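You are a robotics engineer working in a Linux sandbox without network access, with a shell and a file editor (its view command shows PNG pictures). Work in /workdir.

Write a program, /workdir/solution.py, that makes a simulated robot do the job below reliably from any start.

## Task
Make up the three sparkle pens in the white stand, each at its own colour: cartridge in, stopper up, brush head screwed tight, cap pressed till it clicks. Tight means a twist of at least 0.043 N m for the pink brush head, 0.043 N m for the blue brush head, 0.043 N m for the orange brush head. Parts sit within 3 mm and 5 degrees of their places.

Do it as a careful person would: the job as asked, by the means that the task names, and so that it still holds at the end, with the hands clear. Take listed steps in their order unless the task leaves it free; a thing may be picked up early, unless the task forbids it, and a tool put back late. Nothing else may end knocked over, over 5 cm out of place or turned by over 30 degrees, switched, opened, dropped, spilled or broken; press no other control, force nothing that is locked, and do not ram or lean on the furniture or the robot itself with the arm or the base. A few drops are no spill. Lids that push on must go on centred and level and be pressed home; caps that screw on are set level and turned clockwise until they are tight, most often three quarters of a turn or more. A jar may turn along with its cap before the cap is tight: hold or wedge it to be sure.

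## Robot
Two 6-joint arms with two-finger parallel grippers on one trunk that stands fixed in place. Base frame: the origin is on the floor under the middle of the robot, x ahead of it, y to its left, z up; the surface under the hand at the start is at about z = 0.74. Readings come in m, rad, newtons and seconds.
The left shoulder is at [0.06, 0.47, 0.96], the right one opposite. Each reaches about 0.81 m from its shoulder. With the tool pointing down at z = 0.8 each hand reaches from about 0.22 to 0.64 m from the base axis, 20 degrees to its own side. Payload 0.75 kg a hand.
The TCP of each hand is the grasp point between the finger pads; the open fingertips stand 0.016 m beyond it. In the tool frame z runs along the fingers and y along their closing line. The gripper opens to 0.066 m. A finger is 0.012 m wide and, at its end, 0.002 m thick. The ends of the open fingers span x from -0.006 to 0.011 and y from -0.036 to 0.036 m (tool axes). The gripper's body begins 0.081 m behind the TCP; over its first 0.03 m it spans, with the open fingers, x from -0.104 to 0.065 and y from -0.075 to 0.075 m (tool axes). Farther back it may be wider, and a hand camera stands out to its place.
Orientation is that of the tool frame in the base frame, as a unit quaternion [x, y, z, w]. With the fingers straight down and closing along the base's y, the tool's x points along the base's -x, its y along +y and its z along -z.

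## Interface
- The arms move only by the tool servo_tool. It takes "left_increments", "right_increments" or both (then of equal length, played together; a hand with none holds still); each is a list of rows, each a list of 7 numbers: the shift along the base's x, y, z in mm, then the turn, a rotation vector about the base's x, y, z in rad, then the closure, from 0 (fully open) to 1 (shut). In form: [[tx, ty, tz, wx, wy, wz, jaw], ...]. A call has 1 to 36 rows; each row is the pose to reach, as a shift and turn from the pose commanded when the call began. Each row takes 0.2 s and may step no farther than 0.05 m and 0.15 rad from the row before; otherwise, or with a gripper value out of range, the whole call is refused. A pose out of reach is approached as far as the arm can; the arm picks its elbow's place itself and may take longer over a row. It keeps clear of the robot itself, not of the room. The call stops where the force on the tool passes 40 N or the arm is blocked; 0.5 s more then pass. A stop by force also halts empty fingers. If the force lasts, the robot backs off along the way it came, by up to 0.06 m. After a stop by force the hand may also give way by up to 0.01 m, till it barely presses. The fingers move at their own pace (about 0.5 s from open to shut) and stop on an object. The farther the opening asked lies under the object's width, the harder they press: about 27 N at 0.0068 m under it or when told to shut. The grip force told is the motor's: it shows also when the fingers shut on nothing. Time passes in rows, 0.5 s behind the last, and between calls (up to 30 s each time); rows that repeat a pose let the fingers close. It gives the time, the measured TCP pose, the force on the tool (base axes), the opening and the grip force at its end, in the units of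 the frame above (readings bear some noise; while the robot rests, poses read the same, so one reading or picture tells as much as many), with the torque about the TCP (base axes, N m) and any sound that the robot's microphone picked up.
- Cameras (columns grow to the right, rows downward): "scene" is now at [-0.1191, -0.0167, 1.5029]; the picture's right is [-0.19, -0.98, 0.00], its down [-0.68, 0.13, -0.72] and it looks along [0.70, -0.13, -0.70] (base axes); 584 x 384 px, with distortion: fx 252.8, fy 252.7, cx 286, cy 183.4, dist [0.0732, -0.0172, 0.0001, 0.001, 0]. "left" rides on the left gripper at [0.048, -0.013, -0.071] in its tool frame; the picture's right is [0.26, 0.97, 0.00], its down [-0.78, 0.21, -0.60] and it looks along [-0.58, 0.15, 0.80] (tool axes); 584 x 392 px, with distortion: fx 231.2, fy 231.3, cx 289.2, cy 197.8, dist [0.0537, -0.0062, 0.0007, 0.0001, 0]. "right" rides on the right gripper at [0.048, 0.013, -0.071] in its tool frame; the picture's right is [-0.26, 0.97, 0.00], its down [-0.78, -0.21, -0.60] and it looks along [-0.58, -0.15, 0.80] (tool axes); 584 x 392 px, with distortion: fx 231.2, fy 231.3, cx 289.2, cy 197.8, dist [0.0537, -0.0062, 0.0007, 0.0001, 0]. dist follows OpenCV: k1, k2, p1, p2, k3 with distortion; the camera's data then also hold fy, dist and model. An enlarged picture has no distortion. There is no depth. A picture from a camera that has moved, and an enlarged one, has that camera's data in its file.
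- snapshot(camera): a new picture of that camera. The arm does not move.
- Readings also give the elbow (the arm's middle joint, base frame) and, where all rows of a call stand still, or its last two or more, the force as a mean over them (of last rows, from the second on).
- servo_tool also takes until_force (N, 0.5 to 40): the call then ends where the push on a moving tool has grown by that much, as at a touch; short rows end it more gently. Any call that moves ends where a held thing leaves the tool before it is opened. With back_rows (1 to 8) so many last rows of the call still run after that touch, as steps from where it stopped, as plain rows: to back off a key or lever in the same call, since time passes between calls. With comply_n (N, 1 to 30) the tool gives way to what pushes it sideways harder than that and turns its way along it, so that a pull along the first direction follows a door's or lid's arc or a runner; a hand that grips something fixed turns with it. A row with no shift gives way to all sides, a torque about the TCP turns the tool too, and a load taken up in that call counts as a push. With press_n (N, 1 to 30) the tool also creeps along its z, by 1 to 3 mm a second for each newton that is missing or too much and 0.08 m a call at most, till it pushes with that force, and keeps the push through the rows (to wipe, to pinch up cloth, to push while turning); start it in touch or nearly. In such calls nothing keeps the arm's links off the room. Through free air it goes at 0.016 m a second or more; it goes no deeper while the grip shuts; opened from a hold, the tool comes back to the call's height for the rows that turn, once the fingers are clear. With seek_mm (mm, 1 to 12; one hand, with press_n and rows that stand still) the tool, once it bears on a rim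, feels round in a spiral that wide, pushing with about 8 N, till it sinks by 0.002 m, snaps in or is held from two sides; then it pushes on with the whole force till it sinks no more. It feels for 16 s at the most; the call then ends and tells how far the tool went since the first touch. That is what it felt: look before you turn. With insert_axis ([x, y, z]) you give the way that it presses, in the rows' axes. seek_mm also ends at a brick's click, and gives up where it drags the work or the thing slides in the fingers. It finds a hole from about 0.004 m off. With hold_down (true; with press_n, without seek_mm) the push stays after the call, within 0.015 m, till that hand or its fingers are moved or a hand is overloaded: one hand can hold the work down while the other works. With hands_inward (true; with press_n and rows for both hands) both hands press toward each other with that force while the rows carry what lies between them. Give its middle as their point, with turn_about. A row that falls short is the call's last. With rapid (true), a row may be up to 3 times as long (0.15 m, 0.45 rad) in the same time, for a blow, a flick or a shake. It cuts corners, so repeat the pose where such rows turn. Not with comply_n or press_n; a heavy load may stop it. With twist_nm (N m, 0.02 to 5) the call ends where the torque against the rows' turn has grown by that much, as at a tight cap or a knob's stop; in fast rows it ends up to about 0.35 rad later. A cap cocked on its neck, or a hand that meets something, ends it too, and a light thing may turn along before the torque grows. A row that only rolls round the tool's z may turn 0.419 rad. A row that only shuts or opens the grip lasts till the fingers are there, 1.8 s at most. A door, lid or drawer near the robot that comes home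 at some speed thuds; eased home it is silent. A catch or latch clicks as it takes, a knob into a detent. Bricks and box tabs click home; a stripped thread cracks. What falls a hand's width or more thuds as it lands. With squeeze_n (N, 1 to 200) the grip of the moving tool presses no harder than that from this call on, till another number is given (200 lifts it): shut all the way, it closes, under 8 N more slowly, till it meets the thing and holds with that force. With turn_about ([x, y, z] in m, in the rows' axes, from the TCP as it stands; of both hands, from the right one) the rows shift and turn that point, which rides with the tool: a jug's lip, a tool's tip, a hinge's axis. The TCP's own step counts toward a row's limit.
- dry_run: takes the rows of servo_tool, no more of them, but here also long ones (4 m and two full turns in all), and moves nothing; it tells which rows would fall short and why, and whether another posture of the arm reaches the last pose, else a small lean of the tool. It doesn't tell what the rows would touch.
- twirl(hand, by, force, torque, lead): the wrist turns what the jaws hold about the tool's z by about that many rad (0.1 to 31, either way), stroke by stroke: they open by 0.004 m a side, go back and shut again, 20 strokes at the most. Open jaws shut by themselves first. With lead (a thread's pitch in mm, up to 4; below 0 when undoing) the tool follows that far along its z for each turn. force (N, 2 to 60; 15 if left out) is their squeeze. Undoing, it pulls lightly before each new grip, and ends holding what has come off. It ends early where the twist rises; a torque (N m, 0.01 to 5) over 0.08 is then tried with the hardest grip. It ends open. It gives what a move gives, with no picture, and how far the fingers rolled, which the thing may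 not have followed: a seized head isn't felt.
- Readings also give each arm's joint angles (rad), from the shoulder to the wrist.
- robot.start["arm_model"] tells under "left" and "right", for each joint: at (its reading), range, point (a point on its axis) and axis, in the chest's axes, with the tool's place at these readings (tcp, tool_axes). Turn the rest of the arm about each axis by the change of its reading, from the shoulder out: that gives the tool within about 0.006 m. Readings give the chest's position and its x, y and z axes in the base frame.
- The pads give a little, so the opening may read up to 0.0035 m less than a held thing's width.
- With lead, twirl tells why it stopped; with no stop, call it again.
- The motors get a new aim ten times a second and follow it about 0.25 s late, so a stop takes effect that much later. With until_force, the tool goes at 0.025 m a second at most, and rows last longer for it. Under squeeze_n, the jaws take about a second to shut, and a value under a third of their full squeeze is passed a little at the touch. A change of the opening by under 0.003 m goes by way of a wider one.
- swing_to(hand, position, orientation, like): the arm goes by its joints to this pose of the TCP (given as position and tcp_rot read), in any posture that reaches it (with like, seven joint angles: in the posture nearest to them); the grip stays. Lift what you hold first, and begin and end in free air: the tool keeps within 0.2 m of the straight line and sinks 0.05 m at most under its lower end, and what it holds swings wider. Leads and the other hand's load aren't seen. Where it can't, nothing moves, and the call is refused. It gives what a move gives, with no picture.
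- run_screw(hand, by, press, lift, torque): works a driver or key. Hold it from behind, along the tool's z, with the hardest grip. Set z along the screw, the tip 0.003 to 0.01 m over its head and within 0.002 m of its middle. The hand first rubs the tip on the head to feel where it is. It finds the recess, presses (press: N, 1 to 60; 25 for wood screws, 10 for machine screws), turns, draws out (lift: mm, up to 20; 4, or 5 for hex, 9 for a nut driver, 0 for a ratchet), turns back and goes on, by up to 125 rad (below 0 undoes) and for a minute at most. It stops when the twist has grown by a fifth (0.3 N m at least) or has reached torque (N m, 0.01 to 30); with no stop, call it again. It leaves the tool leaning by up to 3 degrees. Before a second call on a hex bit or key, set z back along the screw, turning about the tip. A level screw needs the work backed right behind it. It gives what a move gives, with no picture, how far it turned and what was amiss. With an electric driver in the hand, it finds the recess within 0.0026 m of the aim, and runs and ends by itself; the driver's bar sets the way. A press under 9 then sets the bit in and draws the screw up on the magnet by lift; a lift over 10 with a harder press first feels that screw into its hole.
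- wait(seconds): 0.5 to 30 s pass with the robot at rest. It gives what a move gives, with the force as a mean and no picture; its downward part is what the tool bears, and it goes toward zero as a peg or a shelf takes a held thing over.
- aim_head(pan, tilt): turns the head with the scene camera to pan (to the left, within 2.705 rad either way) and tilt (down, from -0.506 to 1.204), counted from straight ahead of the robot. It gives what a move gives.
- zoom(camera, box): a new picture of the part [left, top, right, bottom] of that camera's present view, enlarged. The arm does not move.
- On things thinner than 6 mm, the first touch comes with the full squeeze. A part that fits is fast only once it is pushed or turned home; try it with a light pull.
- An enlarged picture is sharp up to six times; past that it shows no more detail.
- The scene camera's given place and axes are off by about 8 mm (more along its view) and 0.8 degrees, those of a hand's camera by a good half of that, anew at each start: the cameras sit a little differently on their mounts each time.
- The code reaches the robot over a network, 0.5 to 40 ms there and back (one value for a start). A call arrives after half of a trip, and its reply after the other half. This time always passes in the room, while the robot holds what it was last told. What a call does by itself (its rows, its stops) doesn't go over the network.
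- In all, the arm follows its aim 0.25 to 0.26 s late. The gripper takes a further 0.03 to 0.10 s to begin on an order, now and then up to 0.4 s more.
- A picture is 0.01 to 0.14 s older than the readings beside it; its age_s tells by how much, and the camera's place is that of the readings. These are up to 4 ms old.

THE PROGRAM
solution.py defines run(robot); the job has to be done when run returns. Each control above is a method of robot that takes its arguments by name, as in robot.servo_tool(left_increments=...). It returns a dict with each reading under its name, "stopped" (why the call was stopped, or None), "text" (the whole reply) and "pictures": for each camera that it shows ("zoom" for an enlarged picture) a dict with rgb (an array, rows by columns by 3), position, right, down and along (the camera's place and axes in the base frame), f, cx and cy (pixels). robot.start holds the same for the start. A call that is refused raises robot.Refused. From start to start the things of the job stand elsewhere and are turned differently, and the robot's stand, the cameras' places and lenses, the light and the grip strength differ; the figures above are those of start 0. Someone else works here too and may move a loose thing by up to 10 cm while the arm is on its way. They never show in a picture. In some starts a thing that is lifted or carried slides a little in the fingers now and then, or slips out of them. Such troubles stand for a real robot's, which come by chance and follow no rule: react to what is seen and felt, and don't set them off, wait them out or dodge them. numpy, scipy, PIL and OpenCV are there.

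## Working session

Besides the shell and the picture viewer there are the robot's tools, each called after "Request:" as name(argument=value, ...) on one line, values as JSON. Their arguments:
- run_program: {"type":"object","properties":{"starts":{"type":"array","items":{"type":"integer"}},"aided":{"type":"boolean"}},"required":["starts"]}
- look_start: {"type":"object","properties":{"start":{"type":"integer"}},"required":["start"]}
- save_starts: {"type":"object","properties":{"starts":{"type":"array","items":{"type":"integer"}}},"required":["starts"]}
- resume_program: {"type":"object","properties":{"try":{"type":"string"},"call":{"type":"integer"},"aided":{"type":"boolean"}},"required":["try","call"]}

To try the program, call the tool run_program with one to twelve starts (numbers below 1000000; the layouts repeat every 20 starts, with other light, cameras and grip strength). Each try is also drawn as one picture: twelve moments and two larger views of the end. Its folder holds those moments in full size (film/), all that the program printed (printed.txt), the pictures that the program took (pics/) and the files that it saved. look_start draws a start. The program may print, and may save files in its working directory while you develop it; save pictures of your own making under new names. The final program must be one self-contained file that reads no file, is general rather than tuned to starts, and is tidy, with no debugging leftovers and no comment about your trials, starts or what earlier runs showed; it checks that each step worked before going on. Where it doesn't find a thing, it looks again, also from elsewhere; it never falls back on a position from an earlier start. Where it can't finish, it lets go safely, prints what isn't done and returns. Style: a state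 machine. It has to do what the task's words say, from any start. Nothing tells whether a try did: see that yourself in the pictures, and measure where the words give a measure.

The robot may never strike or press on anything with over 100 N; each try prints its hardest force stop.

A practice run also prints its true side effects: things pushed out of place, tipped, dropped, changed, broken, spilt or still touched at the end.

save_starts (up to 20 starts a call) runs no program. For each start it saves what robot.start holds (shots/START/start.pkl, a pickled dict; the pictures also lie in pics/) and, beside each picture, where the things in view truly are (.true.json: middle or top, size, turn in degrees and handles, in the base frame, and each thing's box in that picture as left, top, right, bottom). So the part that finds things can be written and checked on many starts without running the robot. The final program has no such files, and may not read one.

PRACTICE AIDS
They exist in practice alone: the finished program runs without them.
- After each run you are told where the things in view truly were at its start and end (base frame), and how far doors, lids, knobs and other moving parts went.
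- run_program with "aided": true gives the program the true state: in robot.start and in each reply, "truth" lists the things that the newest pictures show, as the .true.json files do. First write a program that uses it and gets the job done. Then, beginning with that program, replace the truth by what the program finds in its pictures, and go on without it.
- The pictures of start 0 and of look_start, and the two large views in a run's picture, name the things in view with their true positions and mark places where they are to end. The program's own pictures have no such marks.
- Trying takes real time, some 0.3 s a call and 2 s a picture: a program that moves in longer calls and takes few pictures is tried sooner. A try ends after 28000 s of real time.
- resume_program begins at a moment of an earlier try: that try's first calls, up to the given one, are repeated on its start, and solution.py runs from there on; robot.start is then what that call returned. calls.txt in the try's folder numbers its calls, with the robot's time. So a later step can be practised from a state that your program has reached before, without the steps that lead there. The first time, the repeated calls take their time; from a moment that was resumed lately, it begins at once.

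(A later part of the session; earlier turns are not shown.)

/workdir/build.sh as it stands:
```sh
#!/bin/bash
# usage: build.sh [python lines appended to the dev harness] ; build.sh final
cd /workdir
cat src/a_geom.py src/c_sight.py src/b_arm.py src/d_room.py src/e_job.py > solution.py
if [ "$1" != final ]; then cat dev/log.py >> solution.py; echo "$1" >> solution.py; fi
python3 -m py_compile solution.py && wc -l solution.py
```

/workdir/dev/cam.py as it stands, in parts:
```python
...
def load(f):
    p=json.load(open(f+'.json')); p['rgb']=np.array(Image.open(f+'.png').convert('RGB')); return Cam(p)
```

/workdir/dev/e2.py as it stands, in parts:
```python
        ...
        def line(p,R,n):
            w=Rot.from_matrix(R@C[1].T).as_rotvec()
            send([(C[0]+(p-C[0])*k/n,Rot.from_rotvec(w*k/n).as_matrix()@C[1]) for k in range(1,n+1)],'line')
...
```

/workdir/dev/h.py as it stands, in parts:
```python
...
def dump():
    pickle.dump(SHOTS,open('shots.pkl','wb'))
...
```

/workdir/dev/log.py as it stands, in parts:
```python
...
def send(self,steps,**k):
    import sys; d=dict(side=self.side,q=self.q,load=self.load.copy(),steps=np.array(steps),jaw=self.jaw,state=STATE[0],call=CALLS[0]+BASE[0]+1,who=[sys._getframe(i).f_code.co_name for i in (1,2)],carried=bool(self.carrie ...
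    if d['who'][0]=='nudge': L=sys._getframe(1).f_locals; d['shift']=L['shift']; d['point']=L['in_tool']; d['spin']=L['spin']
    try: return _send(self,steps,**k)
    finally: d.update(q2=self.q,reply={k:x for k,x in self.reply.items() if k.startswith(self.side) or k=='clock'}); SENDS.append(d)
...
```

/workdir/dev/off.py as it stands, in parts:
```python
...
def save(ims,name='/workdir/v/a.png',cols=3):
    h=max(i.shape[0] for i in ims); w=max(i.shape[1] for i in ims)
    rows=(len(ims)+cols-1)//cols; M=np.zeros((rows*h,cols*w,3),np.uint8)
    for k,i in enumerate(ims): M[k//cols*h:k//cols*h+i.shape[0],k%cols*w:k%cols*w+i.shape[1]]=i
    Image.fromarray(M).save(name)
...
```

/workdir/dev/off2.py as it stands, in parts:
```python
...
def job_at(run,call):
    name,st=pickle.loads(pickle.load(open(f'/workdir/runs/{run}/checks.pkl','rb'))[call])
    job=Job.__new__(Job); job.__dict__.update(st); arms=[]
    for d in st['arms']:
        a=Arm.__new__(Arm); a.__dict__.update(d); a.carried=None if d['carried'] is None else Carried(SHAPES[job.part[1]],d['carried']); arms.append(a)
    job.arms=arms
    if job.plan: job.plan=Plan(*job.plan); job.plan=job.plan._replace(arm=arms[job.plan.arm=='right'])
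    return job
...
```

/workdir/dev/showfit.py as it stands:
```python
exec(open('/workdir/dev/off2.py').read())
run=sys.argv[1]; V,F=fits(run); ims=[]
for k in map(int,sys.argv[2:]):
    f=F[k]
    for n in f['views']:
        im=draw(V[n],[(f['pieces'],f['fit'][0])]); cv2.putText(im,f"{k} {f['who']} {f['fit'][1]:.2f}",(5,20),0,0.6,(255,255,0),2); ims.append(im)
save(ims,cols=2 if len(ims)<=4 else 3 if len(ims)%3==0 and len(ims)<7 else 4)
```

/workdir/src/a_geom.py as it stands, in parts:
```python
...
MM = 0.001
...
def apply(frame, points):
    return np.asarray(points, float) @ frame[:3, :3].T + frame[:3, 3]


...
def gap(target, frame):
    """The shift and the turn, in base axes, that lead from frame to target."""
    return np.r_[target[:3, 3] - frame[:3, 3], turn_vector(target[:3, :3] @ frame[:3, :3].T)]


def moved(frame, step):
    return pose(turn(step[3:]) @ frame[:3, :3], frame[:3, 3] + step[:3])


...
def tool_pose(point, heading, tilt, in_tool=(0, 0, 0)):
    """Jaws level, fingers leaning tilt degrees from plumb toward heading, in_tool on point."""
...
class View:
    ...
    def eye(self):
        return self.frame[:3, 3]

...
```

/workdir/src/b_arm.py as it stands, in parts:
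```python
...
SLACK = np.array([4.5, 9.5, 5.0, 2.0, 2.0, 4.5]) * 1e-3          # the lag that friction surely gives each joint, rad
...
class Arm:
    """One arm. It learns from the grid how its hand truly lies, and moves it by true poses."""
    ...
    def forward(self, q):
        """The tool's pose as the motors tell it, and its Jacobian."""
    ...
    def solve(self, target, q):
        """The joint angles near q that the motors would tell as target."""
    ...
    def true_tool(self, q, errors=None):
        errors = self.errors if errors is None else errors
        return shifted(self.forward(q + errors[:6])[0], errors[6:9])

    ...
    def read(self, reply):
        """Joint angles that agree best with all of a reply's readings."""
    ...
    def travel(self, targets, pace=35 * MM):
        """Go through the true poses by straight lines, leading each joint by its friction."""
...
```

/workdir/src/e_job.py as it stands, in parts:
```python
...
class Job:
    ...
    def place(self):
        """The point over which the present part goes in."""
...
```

```bash
cd /workdir && for s in 6 15 18; do echo == $s; grep -n "barrel')" -A5 runs/026_start$s/log.txt | grep -A5 " insert " | grep "lower" | awk 'NR%2==0' | cut -c1-90 | head -32; done
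```

```text
== 6
33-   lower False n6 miss[ -1.2   1.7 -10.7] F[1.6, -2.9, 3.4]
43-   lower False n8 miss[-1.7  1.2 -8.9] F[1.3, -0.6, 7.5]
53-   lower True n8 miss[-0.5 -0.3  0. ] F[0.6, -0.4, 1.4]
81-   lower True n3 miss[-1.3 -0.5  0.4] F[1.0, -0.6, 3.0]
91-   lower True n4 miss[-0.7 -0.2  0.2] F[1.2, -0.3, 1.4]
101-   lower True n4 miss[ 1.1 -0.6  0.9] F[-0.5, 1.5, 2.1]
111-   lower True n4 miss[ 0.6 -1.8  1.2] F[-5.5, 5.5, 0.5]
147-   lower True n3 miss[-0.7  0.3 -0.5] F[1.0, -0.6, 2.4]
157-   lower True n4 miss[1.4 0.5 0.4] F[-0.4, -1.1, 3.1]
160-   lower False n4 miss[-4.5  4.4 -8. ] F[-0.6, 1.6, 11.1]
189-   lower False n6 miss[ -1.8   0.8 -10.5] F[4.3, -2.2, 4.6]
203-   lower False n7 miss[ -1.7   1.2 -10.2] F[4.7, -2.9, 5.0]
213-   lower False n6 miss[ -0.7   0.6 -10.2] F[6.1, -4.4, 0.9]
227-   lower False n8 miss[ -0.9   0.6 -10.1] F[3.6, -0.6, 4.2]
263-   lower False n8 miss[-2.5  2.5 -9.6] F[4.5, -4.4, 5.4]
273-   lower False n7 miss[-1.9  2.2 -8.7] F[2.0, -1.5, 6.0]
283-   lower False n6 miss[-1.8  2.2 -9.8] F[4.7, -5.6, 5.8]
293-   lower False n7 miss[-1.3  3.7 -9.9] F[-0.1, -2.9, 8.0]
== 15
33-   lower False n5 miss[ -1.1   1.8 -11.9] F[4.8, -8.6, 3.9]
43-   lower True n11 miss[1.4 1.  1. ] F[2.1, -6.2, 1.3]
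77-   lower True n4 miss[0.2 0.9 0. ] F[-0.6, -1.3, 1.1]
87-   lower True n4 miss[-0.1  0.3 -0.5] F[0.9, -2.0, 1.8]
97-   lower True n3 miss[ 0.4 -1.1  1.2] F[2.8, -2.6, 0.7]
100-   lower True n2 miss[0.9 0.6 1.3] F[-5.6, 5.7, 1.8]
129-   lower False n7 miss[ -1.2   2.5 -11.2] F[4.2, -7.0, 7.1]
139-   lower False n8 miss[ -1.    1.4 -10.4] F[4.7, -8.3, 4.3]
149-   lower False n6 miss[ -1.3   1.8 -11.2] F[3.2, -5.4, 2.2]
159-   lower False n6 miss[ -0.3   0.9 -10.9] F[3.1, -5.5, 2.8]
195-   lower True n8 miss[ 0.7  1.  -0. ] F[0.5, -1.8, 2.9]
== 18
37-   lower False n6 miss[-1.9  1.8 -9.3] F[5.6, -4.7, 3.1]
47-   lower True n7 miss[-1.5 -0.6 -0.2] F[6.9, -6.6, -0.1]
75-   lower True n3 miss[0.9 0.9 0.4] F[-0.3, -1.1, 1.8]
78-   lower True n3 miss[-1.8  0.9  0.1] F[3.7, -2.1, 4.6]
107-   lower False n6 miss[ -1.1   1.7 -10.7] F[4.6, -5.3, 2.7]
117-   lower False n8 miss[-1.8  1.3 -9.5] F[6.4, -4.7, 4.4]
131-   lower False n7 miss[ -2.1   2.4 -10.5] F[3.9, -3.6, 5.8]
141-   lower False n7 miss[ -1.4   1.4 -10.7] F[3.6, -4.7, 5.0]
177-   lower True n9 miss[-1.1 -0.1  0. ] F[2.3, -0.5, 2.4]
```

```bash
cd /workdir && cat >> dev/off2.py <<'EOF'
def sends(run):
    S,model,chest=pickle.load(open(f'/workdir/runs/{run}/sends.pkl','rb')); return S
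EOF
cat > dev/t5.py <<'EOF'
exec(open('/workdir/dev/off2.py').read())
np.set_printoptions(precision=1)
run=sys.argv[1]; S=sends(run)
for call in map(int,sys.argv[2:]):
    job=job_at(run,call); arm=job.plan.arm; foot=arm.carried.held[:3,3]; print('---',call,job.place()/MM, 'held',foot/MM)
    on=False
    for d in S:
        if d['call']<=call: continue
        if d['state']!='insert': break
        a=arm.true_tool(d['q']); b=arm.true_tool(d['q2'])
        print(d['who'][1][:6].ljust(6),'want',(d.get('shift',np.zeros(3))/MM),'ask',d['steps'][-1][:3]/MM,'got',(apply(b,foot)-apply(a,foot))/MM,'at',(apply(b,foot)-job.place())/MM,'F',d['reply'][d['side']+'_force'],'load',d['load']/SLACK)
EOF
python3 dev/t5.py 026_start6 238 268; python3 dev/showfit.py 026_start6 15 16
```

```text
--- 238 [432.5  71.3 782.3] held [26.2  0.4 67.1]
settle want [-0.4  0.5 -5. ] ask [  1.9   6.5 -12.5] got [ 2.2 -0.8 -1.2] at [ 2.7 -1.4 22.4] F [1.0, -1.8, 1.8] load [ 1.1 -0.7 -0.4 -2.1  0.6  1.2]
settle want [-2.3  1.2 -4. ] ask [ 0.5 -1.3 -2.4] got [-5.2  2.4 -5.3] at [-2.5  1.  17.1] F [-6.0, 3.8, -0.1] load [-1.2  0.7  1.2  1.2 -1.2 -1.2]
settle want [ 2.1 -0.8  0. ] ask [ 2.3 -0.7  0. ] got [ 1.3 -0.9  0.2] at [-1.1  0.1 17.3] F [-5.4, 4.6, 1.0] load [-0.9  1.2 -1.2  1.2  1.2  1.1]
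settle want [ 0.9 -0.1  0. ] ask [ 0.9 -0.1  0. ] got [ 0.5 -0.4  0.1] at [-0.6 -0.4 17.4] F [-6.0, 5.3, -0.9] load [-1.2  1.2 -1.2  1.2  1.2  0.3]
lower  want [ 0.4  0.3 -5. ] ask [-1.4  2.3 -8.1] got [ 2.3 -0.3 -2.6] at [ 1.7 -0.7 14.7] F [0.8, -0.5, 2.2] load [-1.2  1.2 -1.2  1.2  1.2  0. ]
lower  want [-1.2  0.5 -5. ] ask [-4.6 -2.6 -5. ] got [-0.5  0.8 -5.9] at [1.2 0.1 8.9] F [1.6, -0.7, 1.8] load [-1.1  1.2  1.2  1.2 -1.2 -1.2]
lower  want [-0.9 -0.1 -5. ] ask [-1.  -0.2 -5. ] got [ 0.   0.4 -5.6] at [1.3 0.5 3.3] F [1.0, -0.6, 3.0] load [ 1.2  1.2  1.2 -0.1 -1.2  1.2]
settle want [-1.1 -0.4 -0.5] ask [-0.9 -0.4 -0.1] got [-0.1  0.1 -0.2] at [1.2 0.6 3.1] F [0.4, -0.6, 2.0] load [ 1.2  1.2  1.2  0.2 -1.2  1.1]
settle want [-1.  -0.5 -0.3] ask [-0.8 -0.5  0. ] got [-2.  -0.2 -1.7] at [-0.8  0.4  1.4] F [0.1, -0.3, 1.6] load [ 1.2  1.1  1.2  0.1 -1.2  1.2]
settle want [ 0.7 -0.3  0. ] ask [6.3 0.6 2.7] got [-0.3  0.2 -0.9] at [-1.1  0.6  0.5] F [-5.5, 4.8, 0.6] load [ 1.2  0.9  1.2 -0.3 -0.4  1.2]
settle want [ 1.  -0.5  1.9] ask [ 1.2 -0.3  1.8] got [ 0.2 -0.7  1.1] at [-0.9 -0.1  1.6] F [-6.0, 5.0, 0.2] load [-0.9  1.2 -1.2  0.8  1.2 -1. ]
settle want [0.8 0.1 0. ] ask [0.8 0.1 0. ] got [-0.3  0.1  0. ] at [-1.2 -0.   1.6] F [-6.1, 4.7, 0.5] load [-1.2  1.2 -1.2  0.7  1.2 -0.8]
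settle want [1. 0. 0.] ask [1. 0. 0.] got [ 0.9 -0.8  0.8] at [-0.3 -0.8  2.4] F [-6.4, 4.4, -0.1] load [-1.2  1.2 -1.2  0.2  1.  -1. ]
settle want [0.3 0.7 0. ] ask [-1.2  2.   2.8] got [0.3 0.2 0. ] at [ 0.  -0.6  2.4] F [0.3, -1.1, 0.1] load [-1.2  1.2 -1.2  0.4  1.2 -0.9]
settle want [-0.   0.5  0. ] ask [0.  0.5 1. ] got [-0.5  0.5 -0.2] at [-0.5 -0.2  2.2] F [1.8, -2.2, -0.3] load [-1.2  0.   0.8  0.5  1.2 -1.1]
settle want [0.4 0.2 0. ] ask [ 1.8 -1.3 -2.5] got [ 0.2  0.3 -0. ] at [-0.3  0.1  2.2] F [-1.1, 1.1, 0.3] load [-1.2 -0.3  1.1  0.5  1.2 -1.2]
lower  want [ 0.2 -0.1 -2. ] ask [ 0.6 -0.6 -2.6] got [ 0.4 -0.2  0.1] at [ 0.1 -0.1  2.3] F [-2.8, 3.1, 0.5] load [-1.2  0.8 -1.   0.5  1.  -1.1]
lower  want [-0.1  0.1 -2. ] ask [-5.3 -1.3 -2. ] got [ 2.  -1.5  0.5] at [ 2.1 -1.6  2.8] F [1.6, -1.8, 2.2] load [-1.2  1.2 -1.2  0.6 -0.4 -1.2]
lower  want [-1.   0.8 -2. ] ask [-1.1  0.4 -1.2] got [-0.6  1.  -2. ] at [ 1.4 -0.6  0.8] F [2.0, -1.4, 1.1] load [ 0.9  0.6  1.2 -0.3 -1.2  0.5]
lower  want [-0.7  0.3 -2. ] ask [-0.9  0.3 -2.4] got [ 0.9 -0.9 -0.2] at [ 2.4 -1.6  0.6] F [3.0, -2.4, 5.9] load [ 1.2  0.5  1.2 -0.1 -1.2  0.6]
lower  want [-1.2  0.8 -2. ] ask [-1.   0.5 -1.1] got [ 0.1 -0.1 -0.1] at [ 2.5 -1.6  0.5] F [3.2, -3.1, 7.0] load [ 1.2  0.6  1.2 -0.2 -1.2  0.3]
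g      want [0. 0. 0.] ask [0.  0.  3.2] got [ 0.  -0.   0.1] at [ 2.5 -1.7  0.6] F [4.0, -2.5, 4.5] load [ 1.2  0.6  1.2 -0.3 -1.2  0.4]
insert want [0. 0. 0.] ask [ 0.7 -0.8 32.9] got [-7.5  6.4 15.1] at [-5.   4.7 15.6] F [0.8, -0.1, -3.8] load [ 1.2  0.2  0.5 -0.8  1.2  0.7]
--- 268 [432.5  71.3 782.3] held [26.   0.1 67.7]
settle want [-0.5  1.2 -6.6] ask [ -1.1   1.9 -10.3] got [ 0.1  0.5 -5. ] at [ 0.7 -0.9 20.5] F [3.9, -3.8, -0.8] load [ 1.2 -0.8  1.7 -1.  -1.6  0.9]
settle want [-0.6  0.8 -2.3] ask [ 4.5  1.8 -3.8] got [-3.8 -0.5 -2.2] at [-3.1 -1.4 18.3] F [-4.9, 4.5, -0.2] load [ 0.7  0.1  1.2  1.2 -1.2 -0.8]
settle want [ 2.7  1.2 -0.4] ask [ 3.3  1.1 -0.5] got [2.7 2.6 0.2] at [-0.5  1.2 18.4] F [-6.8, 5.6, -0.5] load [-1.2  1.2 -1.2  1.2  1.2 -1.2]
settle want [ 0.4 -1.  -0.6] ask [-3.1 -4.4 -0.6] got [ 1.7 -0.4 -1. ] at [ 1.2  0.8 17.4] F [-6.1, 5.9, 0.3] load [-1.2  1.2 -1.2 -1.2  1.2  1.2]
settle want [-1.  -0.6  0. ] ask [-2.5  0.8  2.7] got [-1.1 -0.5 -0. ] at [ 0.1  0.3 17.4] F [-1.2, 2.4, 0.3] load [ 1.2  1.2 -1.2 -1.2  0.9  1.2]
lower  want [-0.1 -0.2 -5. ] ask [ -1.    0.2 -10.1] got [ 0.9 -0.3 -3.6] at [ 1.  -0.  13.8] F [2.8, -1.6, 2.8] load [ 1.2  0.   0.9 -1.2  0.4  1.2]
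lower  want [-0.7  0.  -5. ] ask [-0.8 -0.1 -5. ] got [ 0.  -0.2 -2.5] at [ 1.1 -0.2 11.2] F [0.5, -0.2, 2.6] load [ 1.2  1.2  1.2  0.1 -1.2  0.6]
lower  want [-0.7  0.1 -5. ] ask [-0.8  0.  -5. ] got [ 0.2 -0.2 -5.6] at [ 1.3 -0.4  5.7] F [0.3, -0.3, 2.1] load [ 1.2  1.2  1.2  0.1 -1.2  0.4]
lower  want [-0.9  0.3 -1.9] ask [-0.9  0.3 -1.9] got [-0.6  0.6 -2.1] at [0.7 0.2 3.5] F [1.2, -0.3, 1.4] load [ 1.2  1.2  1.2 -0.2 -1.2  0.3]
settle want [-0.6 -0.2 -0.7] ask [5.3 0.8 2.4] got [-4.5 -0.1 -2. ] at [-3.9  0.1  1.5] F [-6.9, 3.8, 0.3] load [ 1.2  1.2  1.2 -0.1 -1.2  0.4]
settle want [ 3.3 -0.1  0. ] ask [2.2 1.8 2.5] got [ 4.1 -0.3  0.6] at [ 0.3 -0.2  2.1] F [-0.1, -0.1, 0.3] load [-1.2  1.2 -1.2  1.2  1.2 -1.2]
lower  want [-0.1  0.1 -2. ] ask [-4.  -2.9 -3.6] got [ 1.5 -0.3 -1.2] at [ 1.8 -0.5  0.9] F [3.4, -2.1, 0.2] load [-1.2  0.   1.2 -1.2 -1.2  0.8]
lower  want [-0.9  0.2 -2. ] ask [-1.1  0.1 -2.3] got [ 0.6 -0.7 -1. ] at [ 2.3 -1.2 -0.1] F [3.1, -0.7, 4.2] load [ 0.9  0.4  1.2 -1.2 -1.2  1.2]
lower  want [-1.2  0.6 -2. ] ask [-1.1  0.4 -1.5] got [ 0.2 -0.2 -0. ] at [ 2.5 -1.4 -0.2] F [3.3, -2.3, 3.4] load [ 1.1  0.4  1.2 -1.  -1.2  1. ]
lower  want [-1.2  0.7 -2. ] ask [-1.1  0.5 -1.2] got [ 0.4 -0.3 -0. ] at [ 2.9 -1.7 -0.2] F [3.1, -1.9, 6.8] load [ 1.2  0.3  1.2 -0.9 -1.2  1.1]
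lower  want [-1.4  0.9 -2. ] ask [-1.2  0.5 -0.7] got [ 0.1 -0.  -0.1] at [ 2.9 -1.7 -0.3] F [4.1, -3.2, 5.8] load [ 1.2  0.2  1.2 -0.5 -1.2  1.1]
lower  want [-1.5  0.9 -2. ] ask [-1.5  0.9 -2. ] got [-0. -0.  0.] at [ 2.9 -1.8 -0.3] F [3.8, -3.0, 7.0] load [ 1.2 -1.2  1.2 -0.7 -1.2  1.2]
g      want [0. 0. 0.] ask [0.  0.  3.9] got [-0.7  0.4  0.1] at [ 2.1 -1.4 -0.2] F [6.2, -4.9, 3.3] load [ 1.2 -1.2  1.2 -0.6 -1.2  1. ]
insert want [0. 0. 0.] ask [ 1.6  0.3 25.3] got [-12.4   8.    7.6] at [-10.2   6.6   7.5] F [-1.0, -0.8, -3.2] load [ 1.  -1.2 -0.1 -0.7  1.2  1.1]
```

View /workdir/v/a.png

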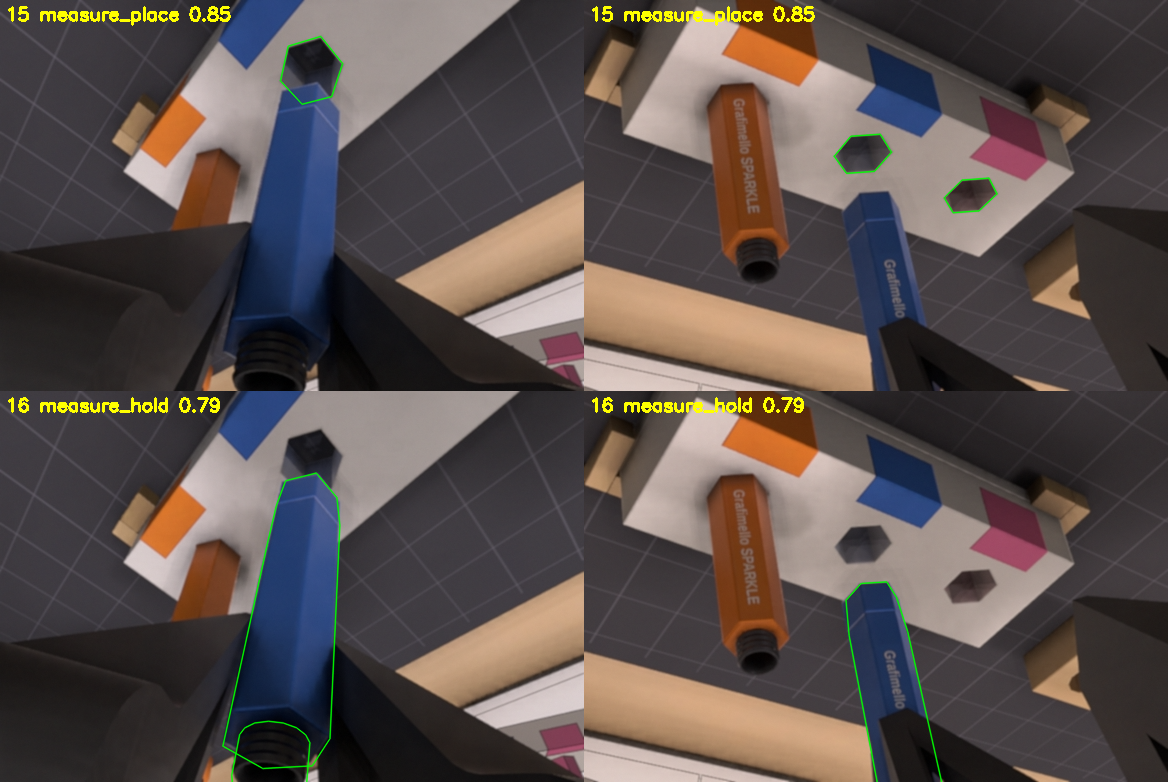

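```bash
cd /workdir && cat > dev/plot.py <<'EOF'
def plot(series,w=500,h=330,title='',lines=False,xr=None,yr=None):
    im=np.full((h,w,3),255,np.uint8); X=np.concatenate([s[0] for s in series]); Y=np.concatenate([s[1] for s in series])
    x0,x1=xr or np.percentile(X,[0.5,99.5]); y0,y1=yr or np.percentile(Y,[0.5,99.5])
    P=lambda x,y:(int(30+(x-x0)/(x1-x0+1e-12)*(w-40)),int(h-20-(y-y0)/(y1-y0+1e-12)*(h-40)))
    cv2.line(im,P(x0,0),P(x1,0),(200,200,200)); cv2.line(im,P(0,y0),P(0,y1),(200,200,200))
    for (x,y),c in zip(series,[(220,0,0),(0,0,220),(0,150,0),(200,120,0),(150,0,150),(0,150,150)]):
        pts=[P(a,b) for a,b in zip(np.clip(x,x0,x1),np.clip(y,y0,y1))]
        for p in pts: cv2.circle(im,p,1,c,-1)
        if lines: cv2.polylines(im,[np.array(pts)],False,c)
    cv2.putText(im,f'{title} x[{x0:.3g},{x1:.3g}] y[{y0:.3g},{y1:.3g}]',(5,14),0,0.45,(0,0,0)); return im
EOF
cat > dev/t6.py <<'EOF'
exec(open('/workdir/dev/off2.py').read()); exec(open('/workdir/dev/plot.py').read())
def prep(run,side):
    S=[d for d in sends(run) if d['side']==side]; C=pickle.load(open(f'/workdir/runs/{run}/checks.pkl','rb')); arm=job_at(run,min(C)).arms[side=='right']
    cmd=arm.forward(S[0]['q'])[0]; qc=S[0]['q']
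    for d in S:
        d['qc0']=qc; cmd=moved(cmd,d['steps'][-1]); qc=arm.solve(cmd,d['q2']); d['qc']=qc
        J=arm.forward(d['q2'])[1]; d['tau']=-J.T@np.r_[d['reply'][side+'_force'],d['reply'][side+'_torque']]
    return S,arm
if __name__=='__main__':
    S,arm=prep('026_start6','left'); S=S[:330]
    D=np.array([d['qc']-d['q2'] for d in S])*1e3; T=np.array([d['tau'] for d in S]); M=np.array([d['q2']-d['q'] for d in S])*1e3
    ims=[]
    for j in range(6):
        k=np.arange(len(S)); a,b,c=M[:,j]>2,M[:,j]<-2,abs(M[:,j])<=2
        ims+= [plot([(k[m],D[m,j]) for m in (a,b,c)],title=f'j{j} cmd-meas mrad',w=700,h=260),plot([(D[m,j],T[m,j]) for m in (a,b,c)],title='tau vs D',w=700,h=260),plot([(k[m],T[m,j]) for m in (a,b,c)],title=f'j{j} tau',w=700,h=260)]
    save(ims,cols=3)
EOF
python3 dev/t6.py
```

```text
(no output)
```

View /workdir/v/a.png

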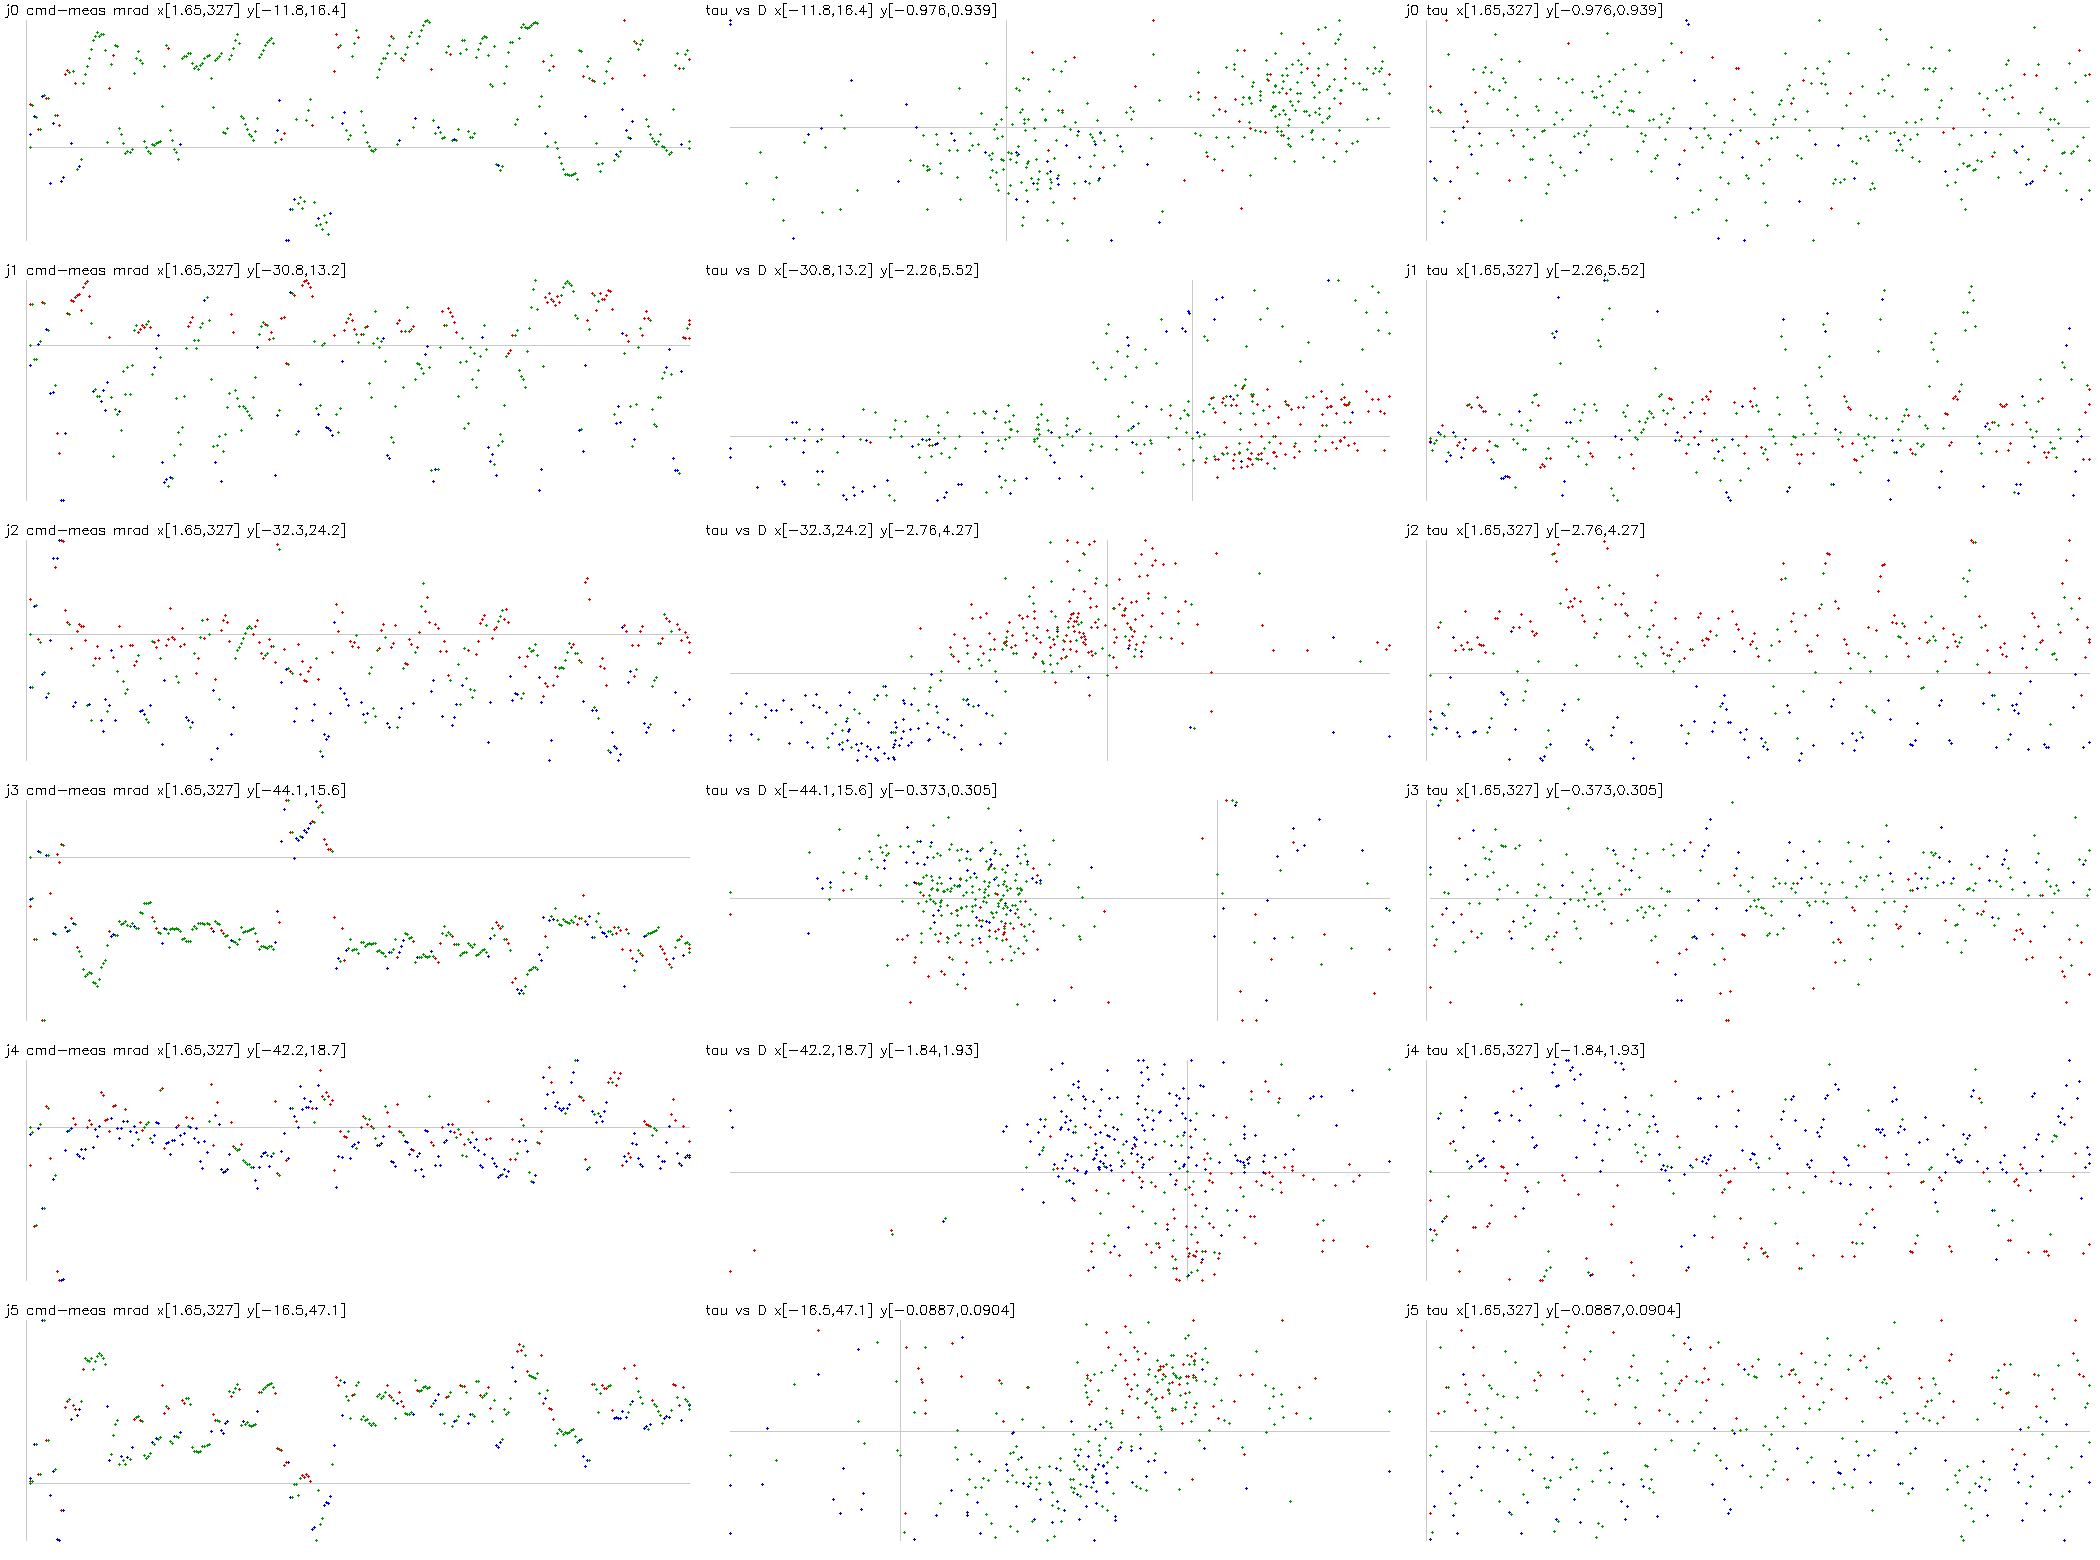

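```bash
cd /workdir && cat > dev/t7.py <<'EOF'
import re
exec(open('/workdir/dev/t6.py').read().split("if __name__")[0])
def table(run,side):
    S,arm=prep(run,side); R=[]
    for p,d in zip(S,S[1:]):
        if d['who'][0]=='nudge' and d['state'] in ('pick','align','insert') and p['who'][0] in('nudge','travel') and abs(d['reply'][side+'_force'][2])<3.6 and abs(p['reply'][side+'_force'][2])<3.6:
            J=arm.forward(d['q'])[1]
            R.append((d['qc']-d['qc0'],d['q2']-d['q'],p['q2']-p['q'],p['qc']-p['qc0'],d['q'],np.full(6,p['who'][0]=='travel')))
    return np.array(R)
R=np.concatenate([table(r,'left') for r in ('026_start6',)])*1e3; print(R.shape); R=R[R[:,5,0]==0]
ims=[]
for j in range(6):
    A,M,P=R[:,0,j],R[:,1,j],R[:,2,j]
    ims.append(plot([(A[m],M[m]) for m in (P>1.5,P<-1.5,abs(P)<=1.5)],title=f'j{j} made vs asked',w=650,h=600,xr=(-30,30),yr=(-20,20)))
    im=ims[-1]; cv2.line(im,(30+int(10/60*610),580),(30+int(50/60*610),20),(220,220,220))
save(ims,cols=3)
EOF
python3 dev/t7.py
```

```text
(558, 6, 6)
```

View /workdir/v/a.png

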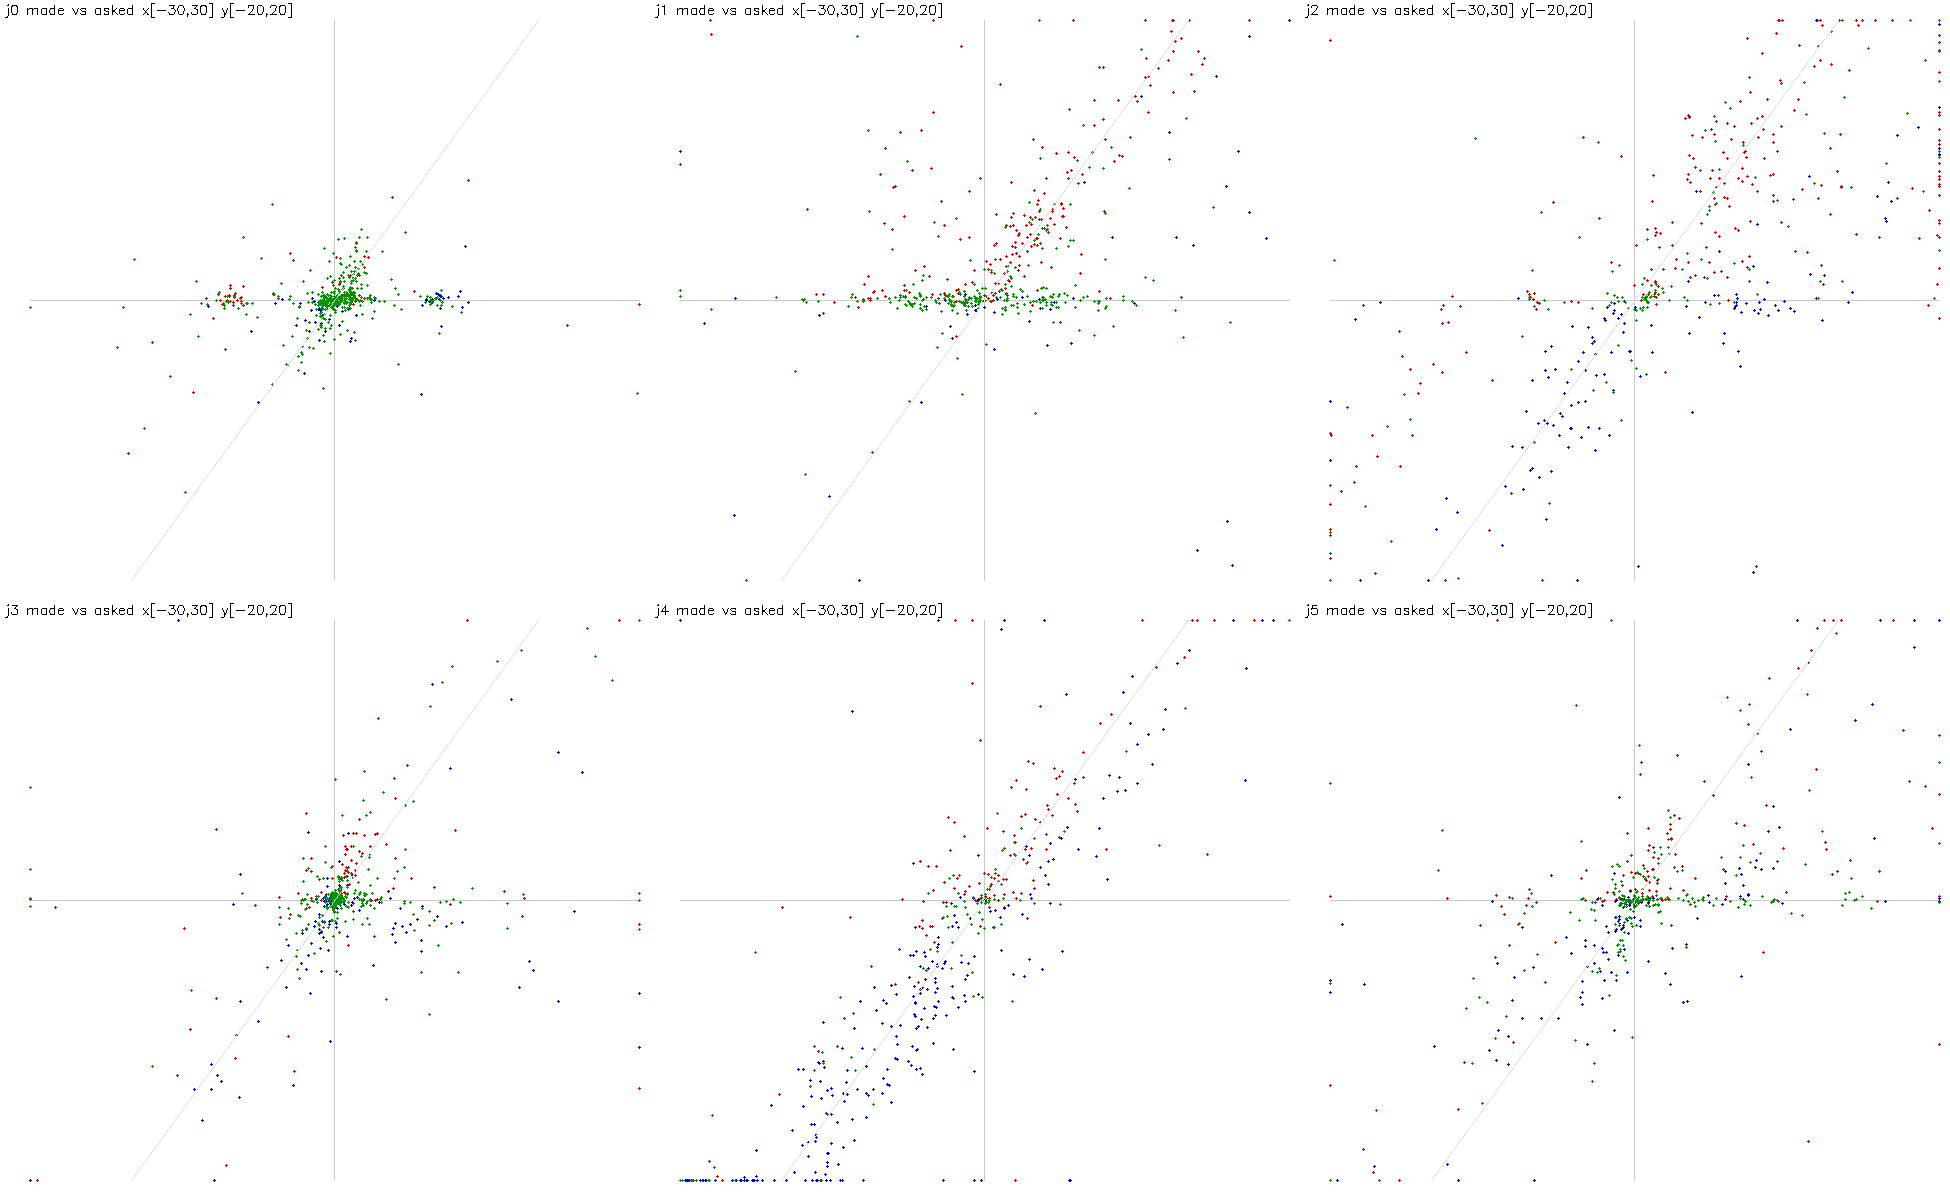

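```bash
cd /workdir && cat > dev/t8.py <<'EOF'
exec(open('/workdir/dev/t6.py').read().split("if __name__")[0])
np.set_printoptions(precision=1,formatter={'float':lambda x:'%5.1f'%x})
S,arm=prep(sys.argv[1],sys.argv[2])
for d in S:
    if int(sys.argv[3])<d['call']<=int(sys.argv[4]):
        g=gap(arm.forward(d['q2'])[0],arm.forward(d['q'])[0])*1e3
        print(d['who'][1][:3],len(d['steps']),'ask',d['steps'][-1]*1e3,'got',g,'| q ask',((d['qc']-d['qc0'])*1e3)[[0,1,2,3,4]],'made',((d['q2']-d['q'])*1e3)[[0,1,2,3,4]])
EOF
python3 dev/t8.py 026_start6 left 238 259; echo; grep -n "insert ('orange', 'cartridge" -A7 runs/026_start6/log.txt | head -8 | cut -c1-80
```

```text
set 2 ask [  1.9   6.5 -12.5 -10.0  19.7   9.9] got [  2.2   0.7  -1.2 -20.5   0.8   6.2] | q ask [-18.8   9.3  27.9  33.3 -29.2] made [ -9.1  -2.2  12.4  22.8 -23.1]
set 2 ask [  0.5  -1.3  -2.4  10.5  19.4   3.2] got [ -3.1   1.6  -5.4  12.5  28.4  -1.0] | q ask [ -0.9  18.2 -28.3   4.3  31.2] made [ -2.3  11.9  -7.7  13.0  25.4]
set 1 ask [  2.3  -0.7   0.0  -0.0  -0.0   0.0] got [  1.3  -1.0   0.2   1.3  -0.4   0.2] | q ask [ -2.2   6.8 -12.1   0.5   5.5] made [  0.1   5.4 -10.4  -2.3   5.5]
set 1 ask [  0.9  -0.1   0.0  -0.0  -0.0   0.0] got [  0.5  -0.4   0.1  -0.6  -0.6   0.1] | q ask [ -1.3   2.3  -4.2   0.4   1.9] made [ -0.1   1.4  -2.7  -0.0   0.4]
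low 2 ask [ -1.4   2.3  -8.1   0.0   0.0   0.0] got [  1.7   0.1  -2.6  -6.1  -7.0   4.1] | q ask [ -1.3   3.0  23.8   3.0 -26.6] made [ -1.8   2.3   7.4   0.4 -19.1]
low 2 ask [ -4.6  -2.6  -5.0   0.0   0.0   0.0] got [ -0.6   0.9  -5.8  -1.2  -0.9   5.8] | q ask [ 10.4   3.0  13.1  -3.0 -16.9] made [  0.2   4.1  14.4   0.0 -20.4]
low 2 ask [ -1.0  -0.2  -5.0   0.0   0.0   0.0] got [ -0.0   0.3  -5.6   0.5  -0.2   1.8] | q ask [  1.7   5.8   7.9   0.6 -13.8] made [ -0.0   7.6   6.8   0.3 -14.4]
set 1 ask [ -0.9  -0.4  -0.1   0.0   0.0  -0.0] got [ -0.1   0.0  -0.2   0.8  -0.1  -1.0] | q ask [  1.9  -0.9   1.9  -0.8  -1.1] made [  0.3   0.2   0.2  -0.6   0.1]
set 1 ask [ -0.8  -0.5   0.0   0.0   0.0  -0.0] got [ -1.8  -0.3  -1.7   1.7   2.3  -1.1] | q ask [  1.9  -0.7   1.2  -0.8  -0.6] made [  2.8   0.7   4.3   0.1  -2.4]
set 1 ask [  6.3   0.6   2.7   0.0  -0.0  -0.0] got [  0.2  -0.2  -0.9   5.8   7.1  -0.6] | q ask [-10.0   8.4 -25.3   2.8  17.7] made [ -0.4   6.8 -11.2  -0.0  13.6]
set 1 ask [  1.2  -0.3   1.8  -0.0  -0.0  -0.0] got [  0.2  -0.7   1.1   0.1  -0.2  -2.3] | q ask [ -1.2   0.6  -7.9  -0.2   7.3] made [  0.5   0.6  -5.0  -0.1   4.5]
set 1 ask [  0.8   0.1   0.0  -0.0  -0.0  -0.0] got [ -0.1   0.1   0.0   0.1   1.8   0.4] | q ask [ -1.3   1.5  -2.7   0.4   1.3] made [ -0.4   0.2  -0.5   1.4   1.8]
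set 1 ask [  1.0   0.0   0.0  -0.0  -0.0  -0.0] got [  0.8  -0.8   0.8  -0.4  -0.9  -2.0] | q ask [ -1.4   2.2  -4.0   0.5   1.9] made [ -0.1   2.1  -6.5   0.1   3.7]
set 1 ask [ -1.2   2.0   2.8  -0.0  -0.0  -0.0] got [  0.3   0.2   0.0  -0.1  -0.1   0.5] | q ask [ -1.2 -11.3  10.0   0.4   1.4] made [ -0.7   0.1  -0.2   0.1  -0.0]
set 1 ask [  0.0   0.5   1.0  -0.0  -0.0  -0.0] got [ -0.3   0.3  -0.2   2.0   2.5  -0.1] | q ask [ -0.7  -2.4   0.7   0.1   1.7] made [ -0.2   0.4  -0.8   0.2   3.6]
set 1 ask [  1.8  -1.3  -2.5  -0.0  -0.0  -0.0] got [  0.2   0.3  -0.0   0.2  -0.2  -0.7] | q ask [ -0.7  10.8 -10.3   0.4  -0.3] made [ -0.7  -0.1   0.2   0.2   0.1]
low 1 ask [  0.6  -0.6  -2.6   0.0   0.0   0.0] got [  0.3  -0.2   0.1  -1.1  -0.9   0.4] | q ask [ -0.0   6.6  -2.5   0.4  -4.0] made [ -0.3   0.2  -0.4   0.3  -1.2]
low 1 ask [ -5.3  -1.3  -2.0   0.0   0.0   0.0] got [  1.4  -1.1   0.5  -6.7  -7.6   2.5] | q ask [  9.4  -5.9  18.3  -2.9 -13.1] made [  0.1  -0.5   1.3  -0.7 -11.2]
low 1 ask [ -1.1   0.4  -1.2   0.0   0.0   0.0] got [ -0.6   0.9  -2.0   1.2   0.5   0.5] | q ask [  0.9  -1.5   7.3   0.1  -5.8] made [ -0.2   0.2   6.7  -0.1  -5.7]
low 1 ask [ -0.9   0.3  -2.4   0.0   0.0   0.0] got [  0.6  -0.6  -0.2  -4.8  -4.0   2.1] | q ask [  0.8   1.0   7.2   0.4  -8.2] made [  0.0  -0.1   2.5   0.8  -8.7]
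low 1 ask [ -1.0   0.5  -1.1   0.0   0.0   0.0] got [ -0.1   0.1  -0.1  -2.9  -3.0   0.7] | q ask [  0.8  -1.7   7.3   0.2  -5.5] made [  0.1  -2.5   5.9   0.5  -7.6]

598:[1080 t=1118 r=961] insert ('orange', 'cartridge')
599-   !! left ['stops so far: 2, the hardest at 40 N']
600-   !! left ['stops so far: 2, the hardest at 40 N']
601-   !! left ['stops so far: 2, the hardest at 40 N']
602-   settle True n3 miss[-0.4  0.2 -0.3] rot[0.4 0.3 0.3]
603-   !! left ['stops so far: 2, the hardest at 40 N']
604-   !! left ['stops so far: 2, the hardest at 40 N']
605-   !! left ['stops so far: 2, the hardest at 40 N']
```

```bash
cd /workdir && cat > dev/x1.py <<'EOF'
def run(robot):
    arm=Arm(robot,'left'); np.set_printoptions(precision=1,formatter={'float':lambda x:'%5.1f'%x})
    arm.travel([tool_pose(np.array([0.43,0.10,0.93]),-60,22)])
    R={}
    def step(dq,wiggle=0,rows=1):
        f=arm.forward(arm.q)[0]; g=gap(arm.forward(arm.q+dq)[0],f); q=arm.q
        steps=[g*k/rows for k in range(1,rows+1)]
        if wiggle: steps+=[g+np.r_[0,0,0,f[:3,2]*wiggle],g]
        arm.send(steps); return (arm.q-q)*1e3
    E=np.eye(6)*1e-3
    step(E[4]*20); R['A j4 +0.6']=[step(E[4]*0.6) for _ in range(30)]
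    R['A2 j4 -1.5']=[step(-E[4]*1.5) for _ in range(20)]
    R['E j4 -0.6 wiggle']=[step(-E[4]*0.6,0.03) for _ in range(20)]
    step(E[3]*20); R['C j3 +1']=[step(E[3]) for _ in range(20)]
    R['C2 j3 -1 wiggle']=[step(-E[3],0.03) for _ in range(20)]
    step(E[5]*30); R['D j5 +1.5']=[step(E[5]*1.5) for _ in range(24)]
    step(E[2]*40); R['B j2 +0.6']=[step(E[2]*0.6) for _ in range(24)]
    R['B2 j2 -1.5 wiggle']=[step(-E[2]*1.5,0.03) for _ in range(24)]
    step(E[1]*40); R['F j1 -2 wiggle']=[step(-E[1]*2,0.03) for _ in range(24)]
    step(E[0]*30); R['G j0 -1 wiggle']=[step(-E[0],0.03) for _ in range(24)]
    pickle.dump(R,open('R.pkl','wb'))
EOF
./build.sh "$(cat dev/x1.py)"
```

```text
1678 solution.py
```

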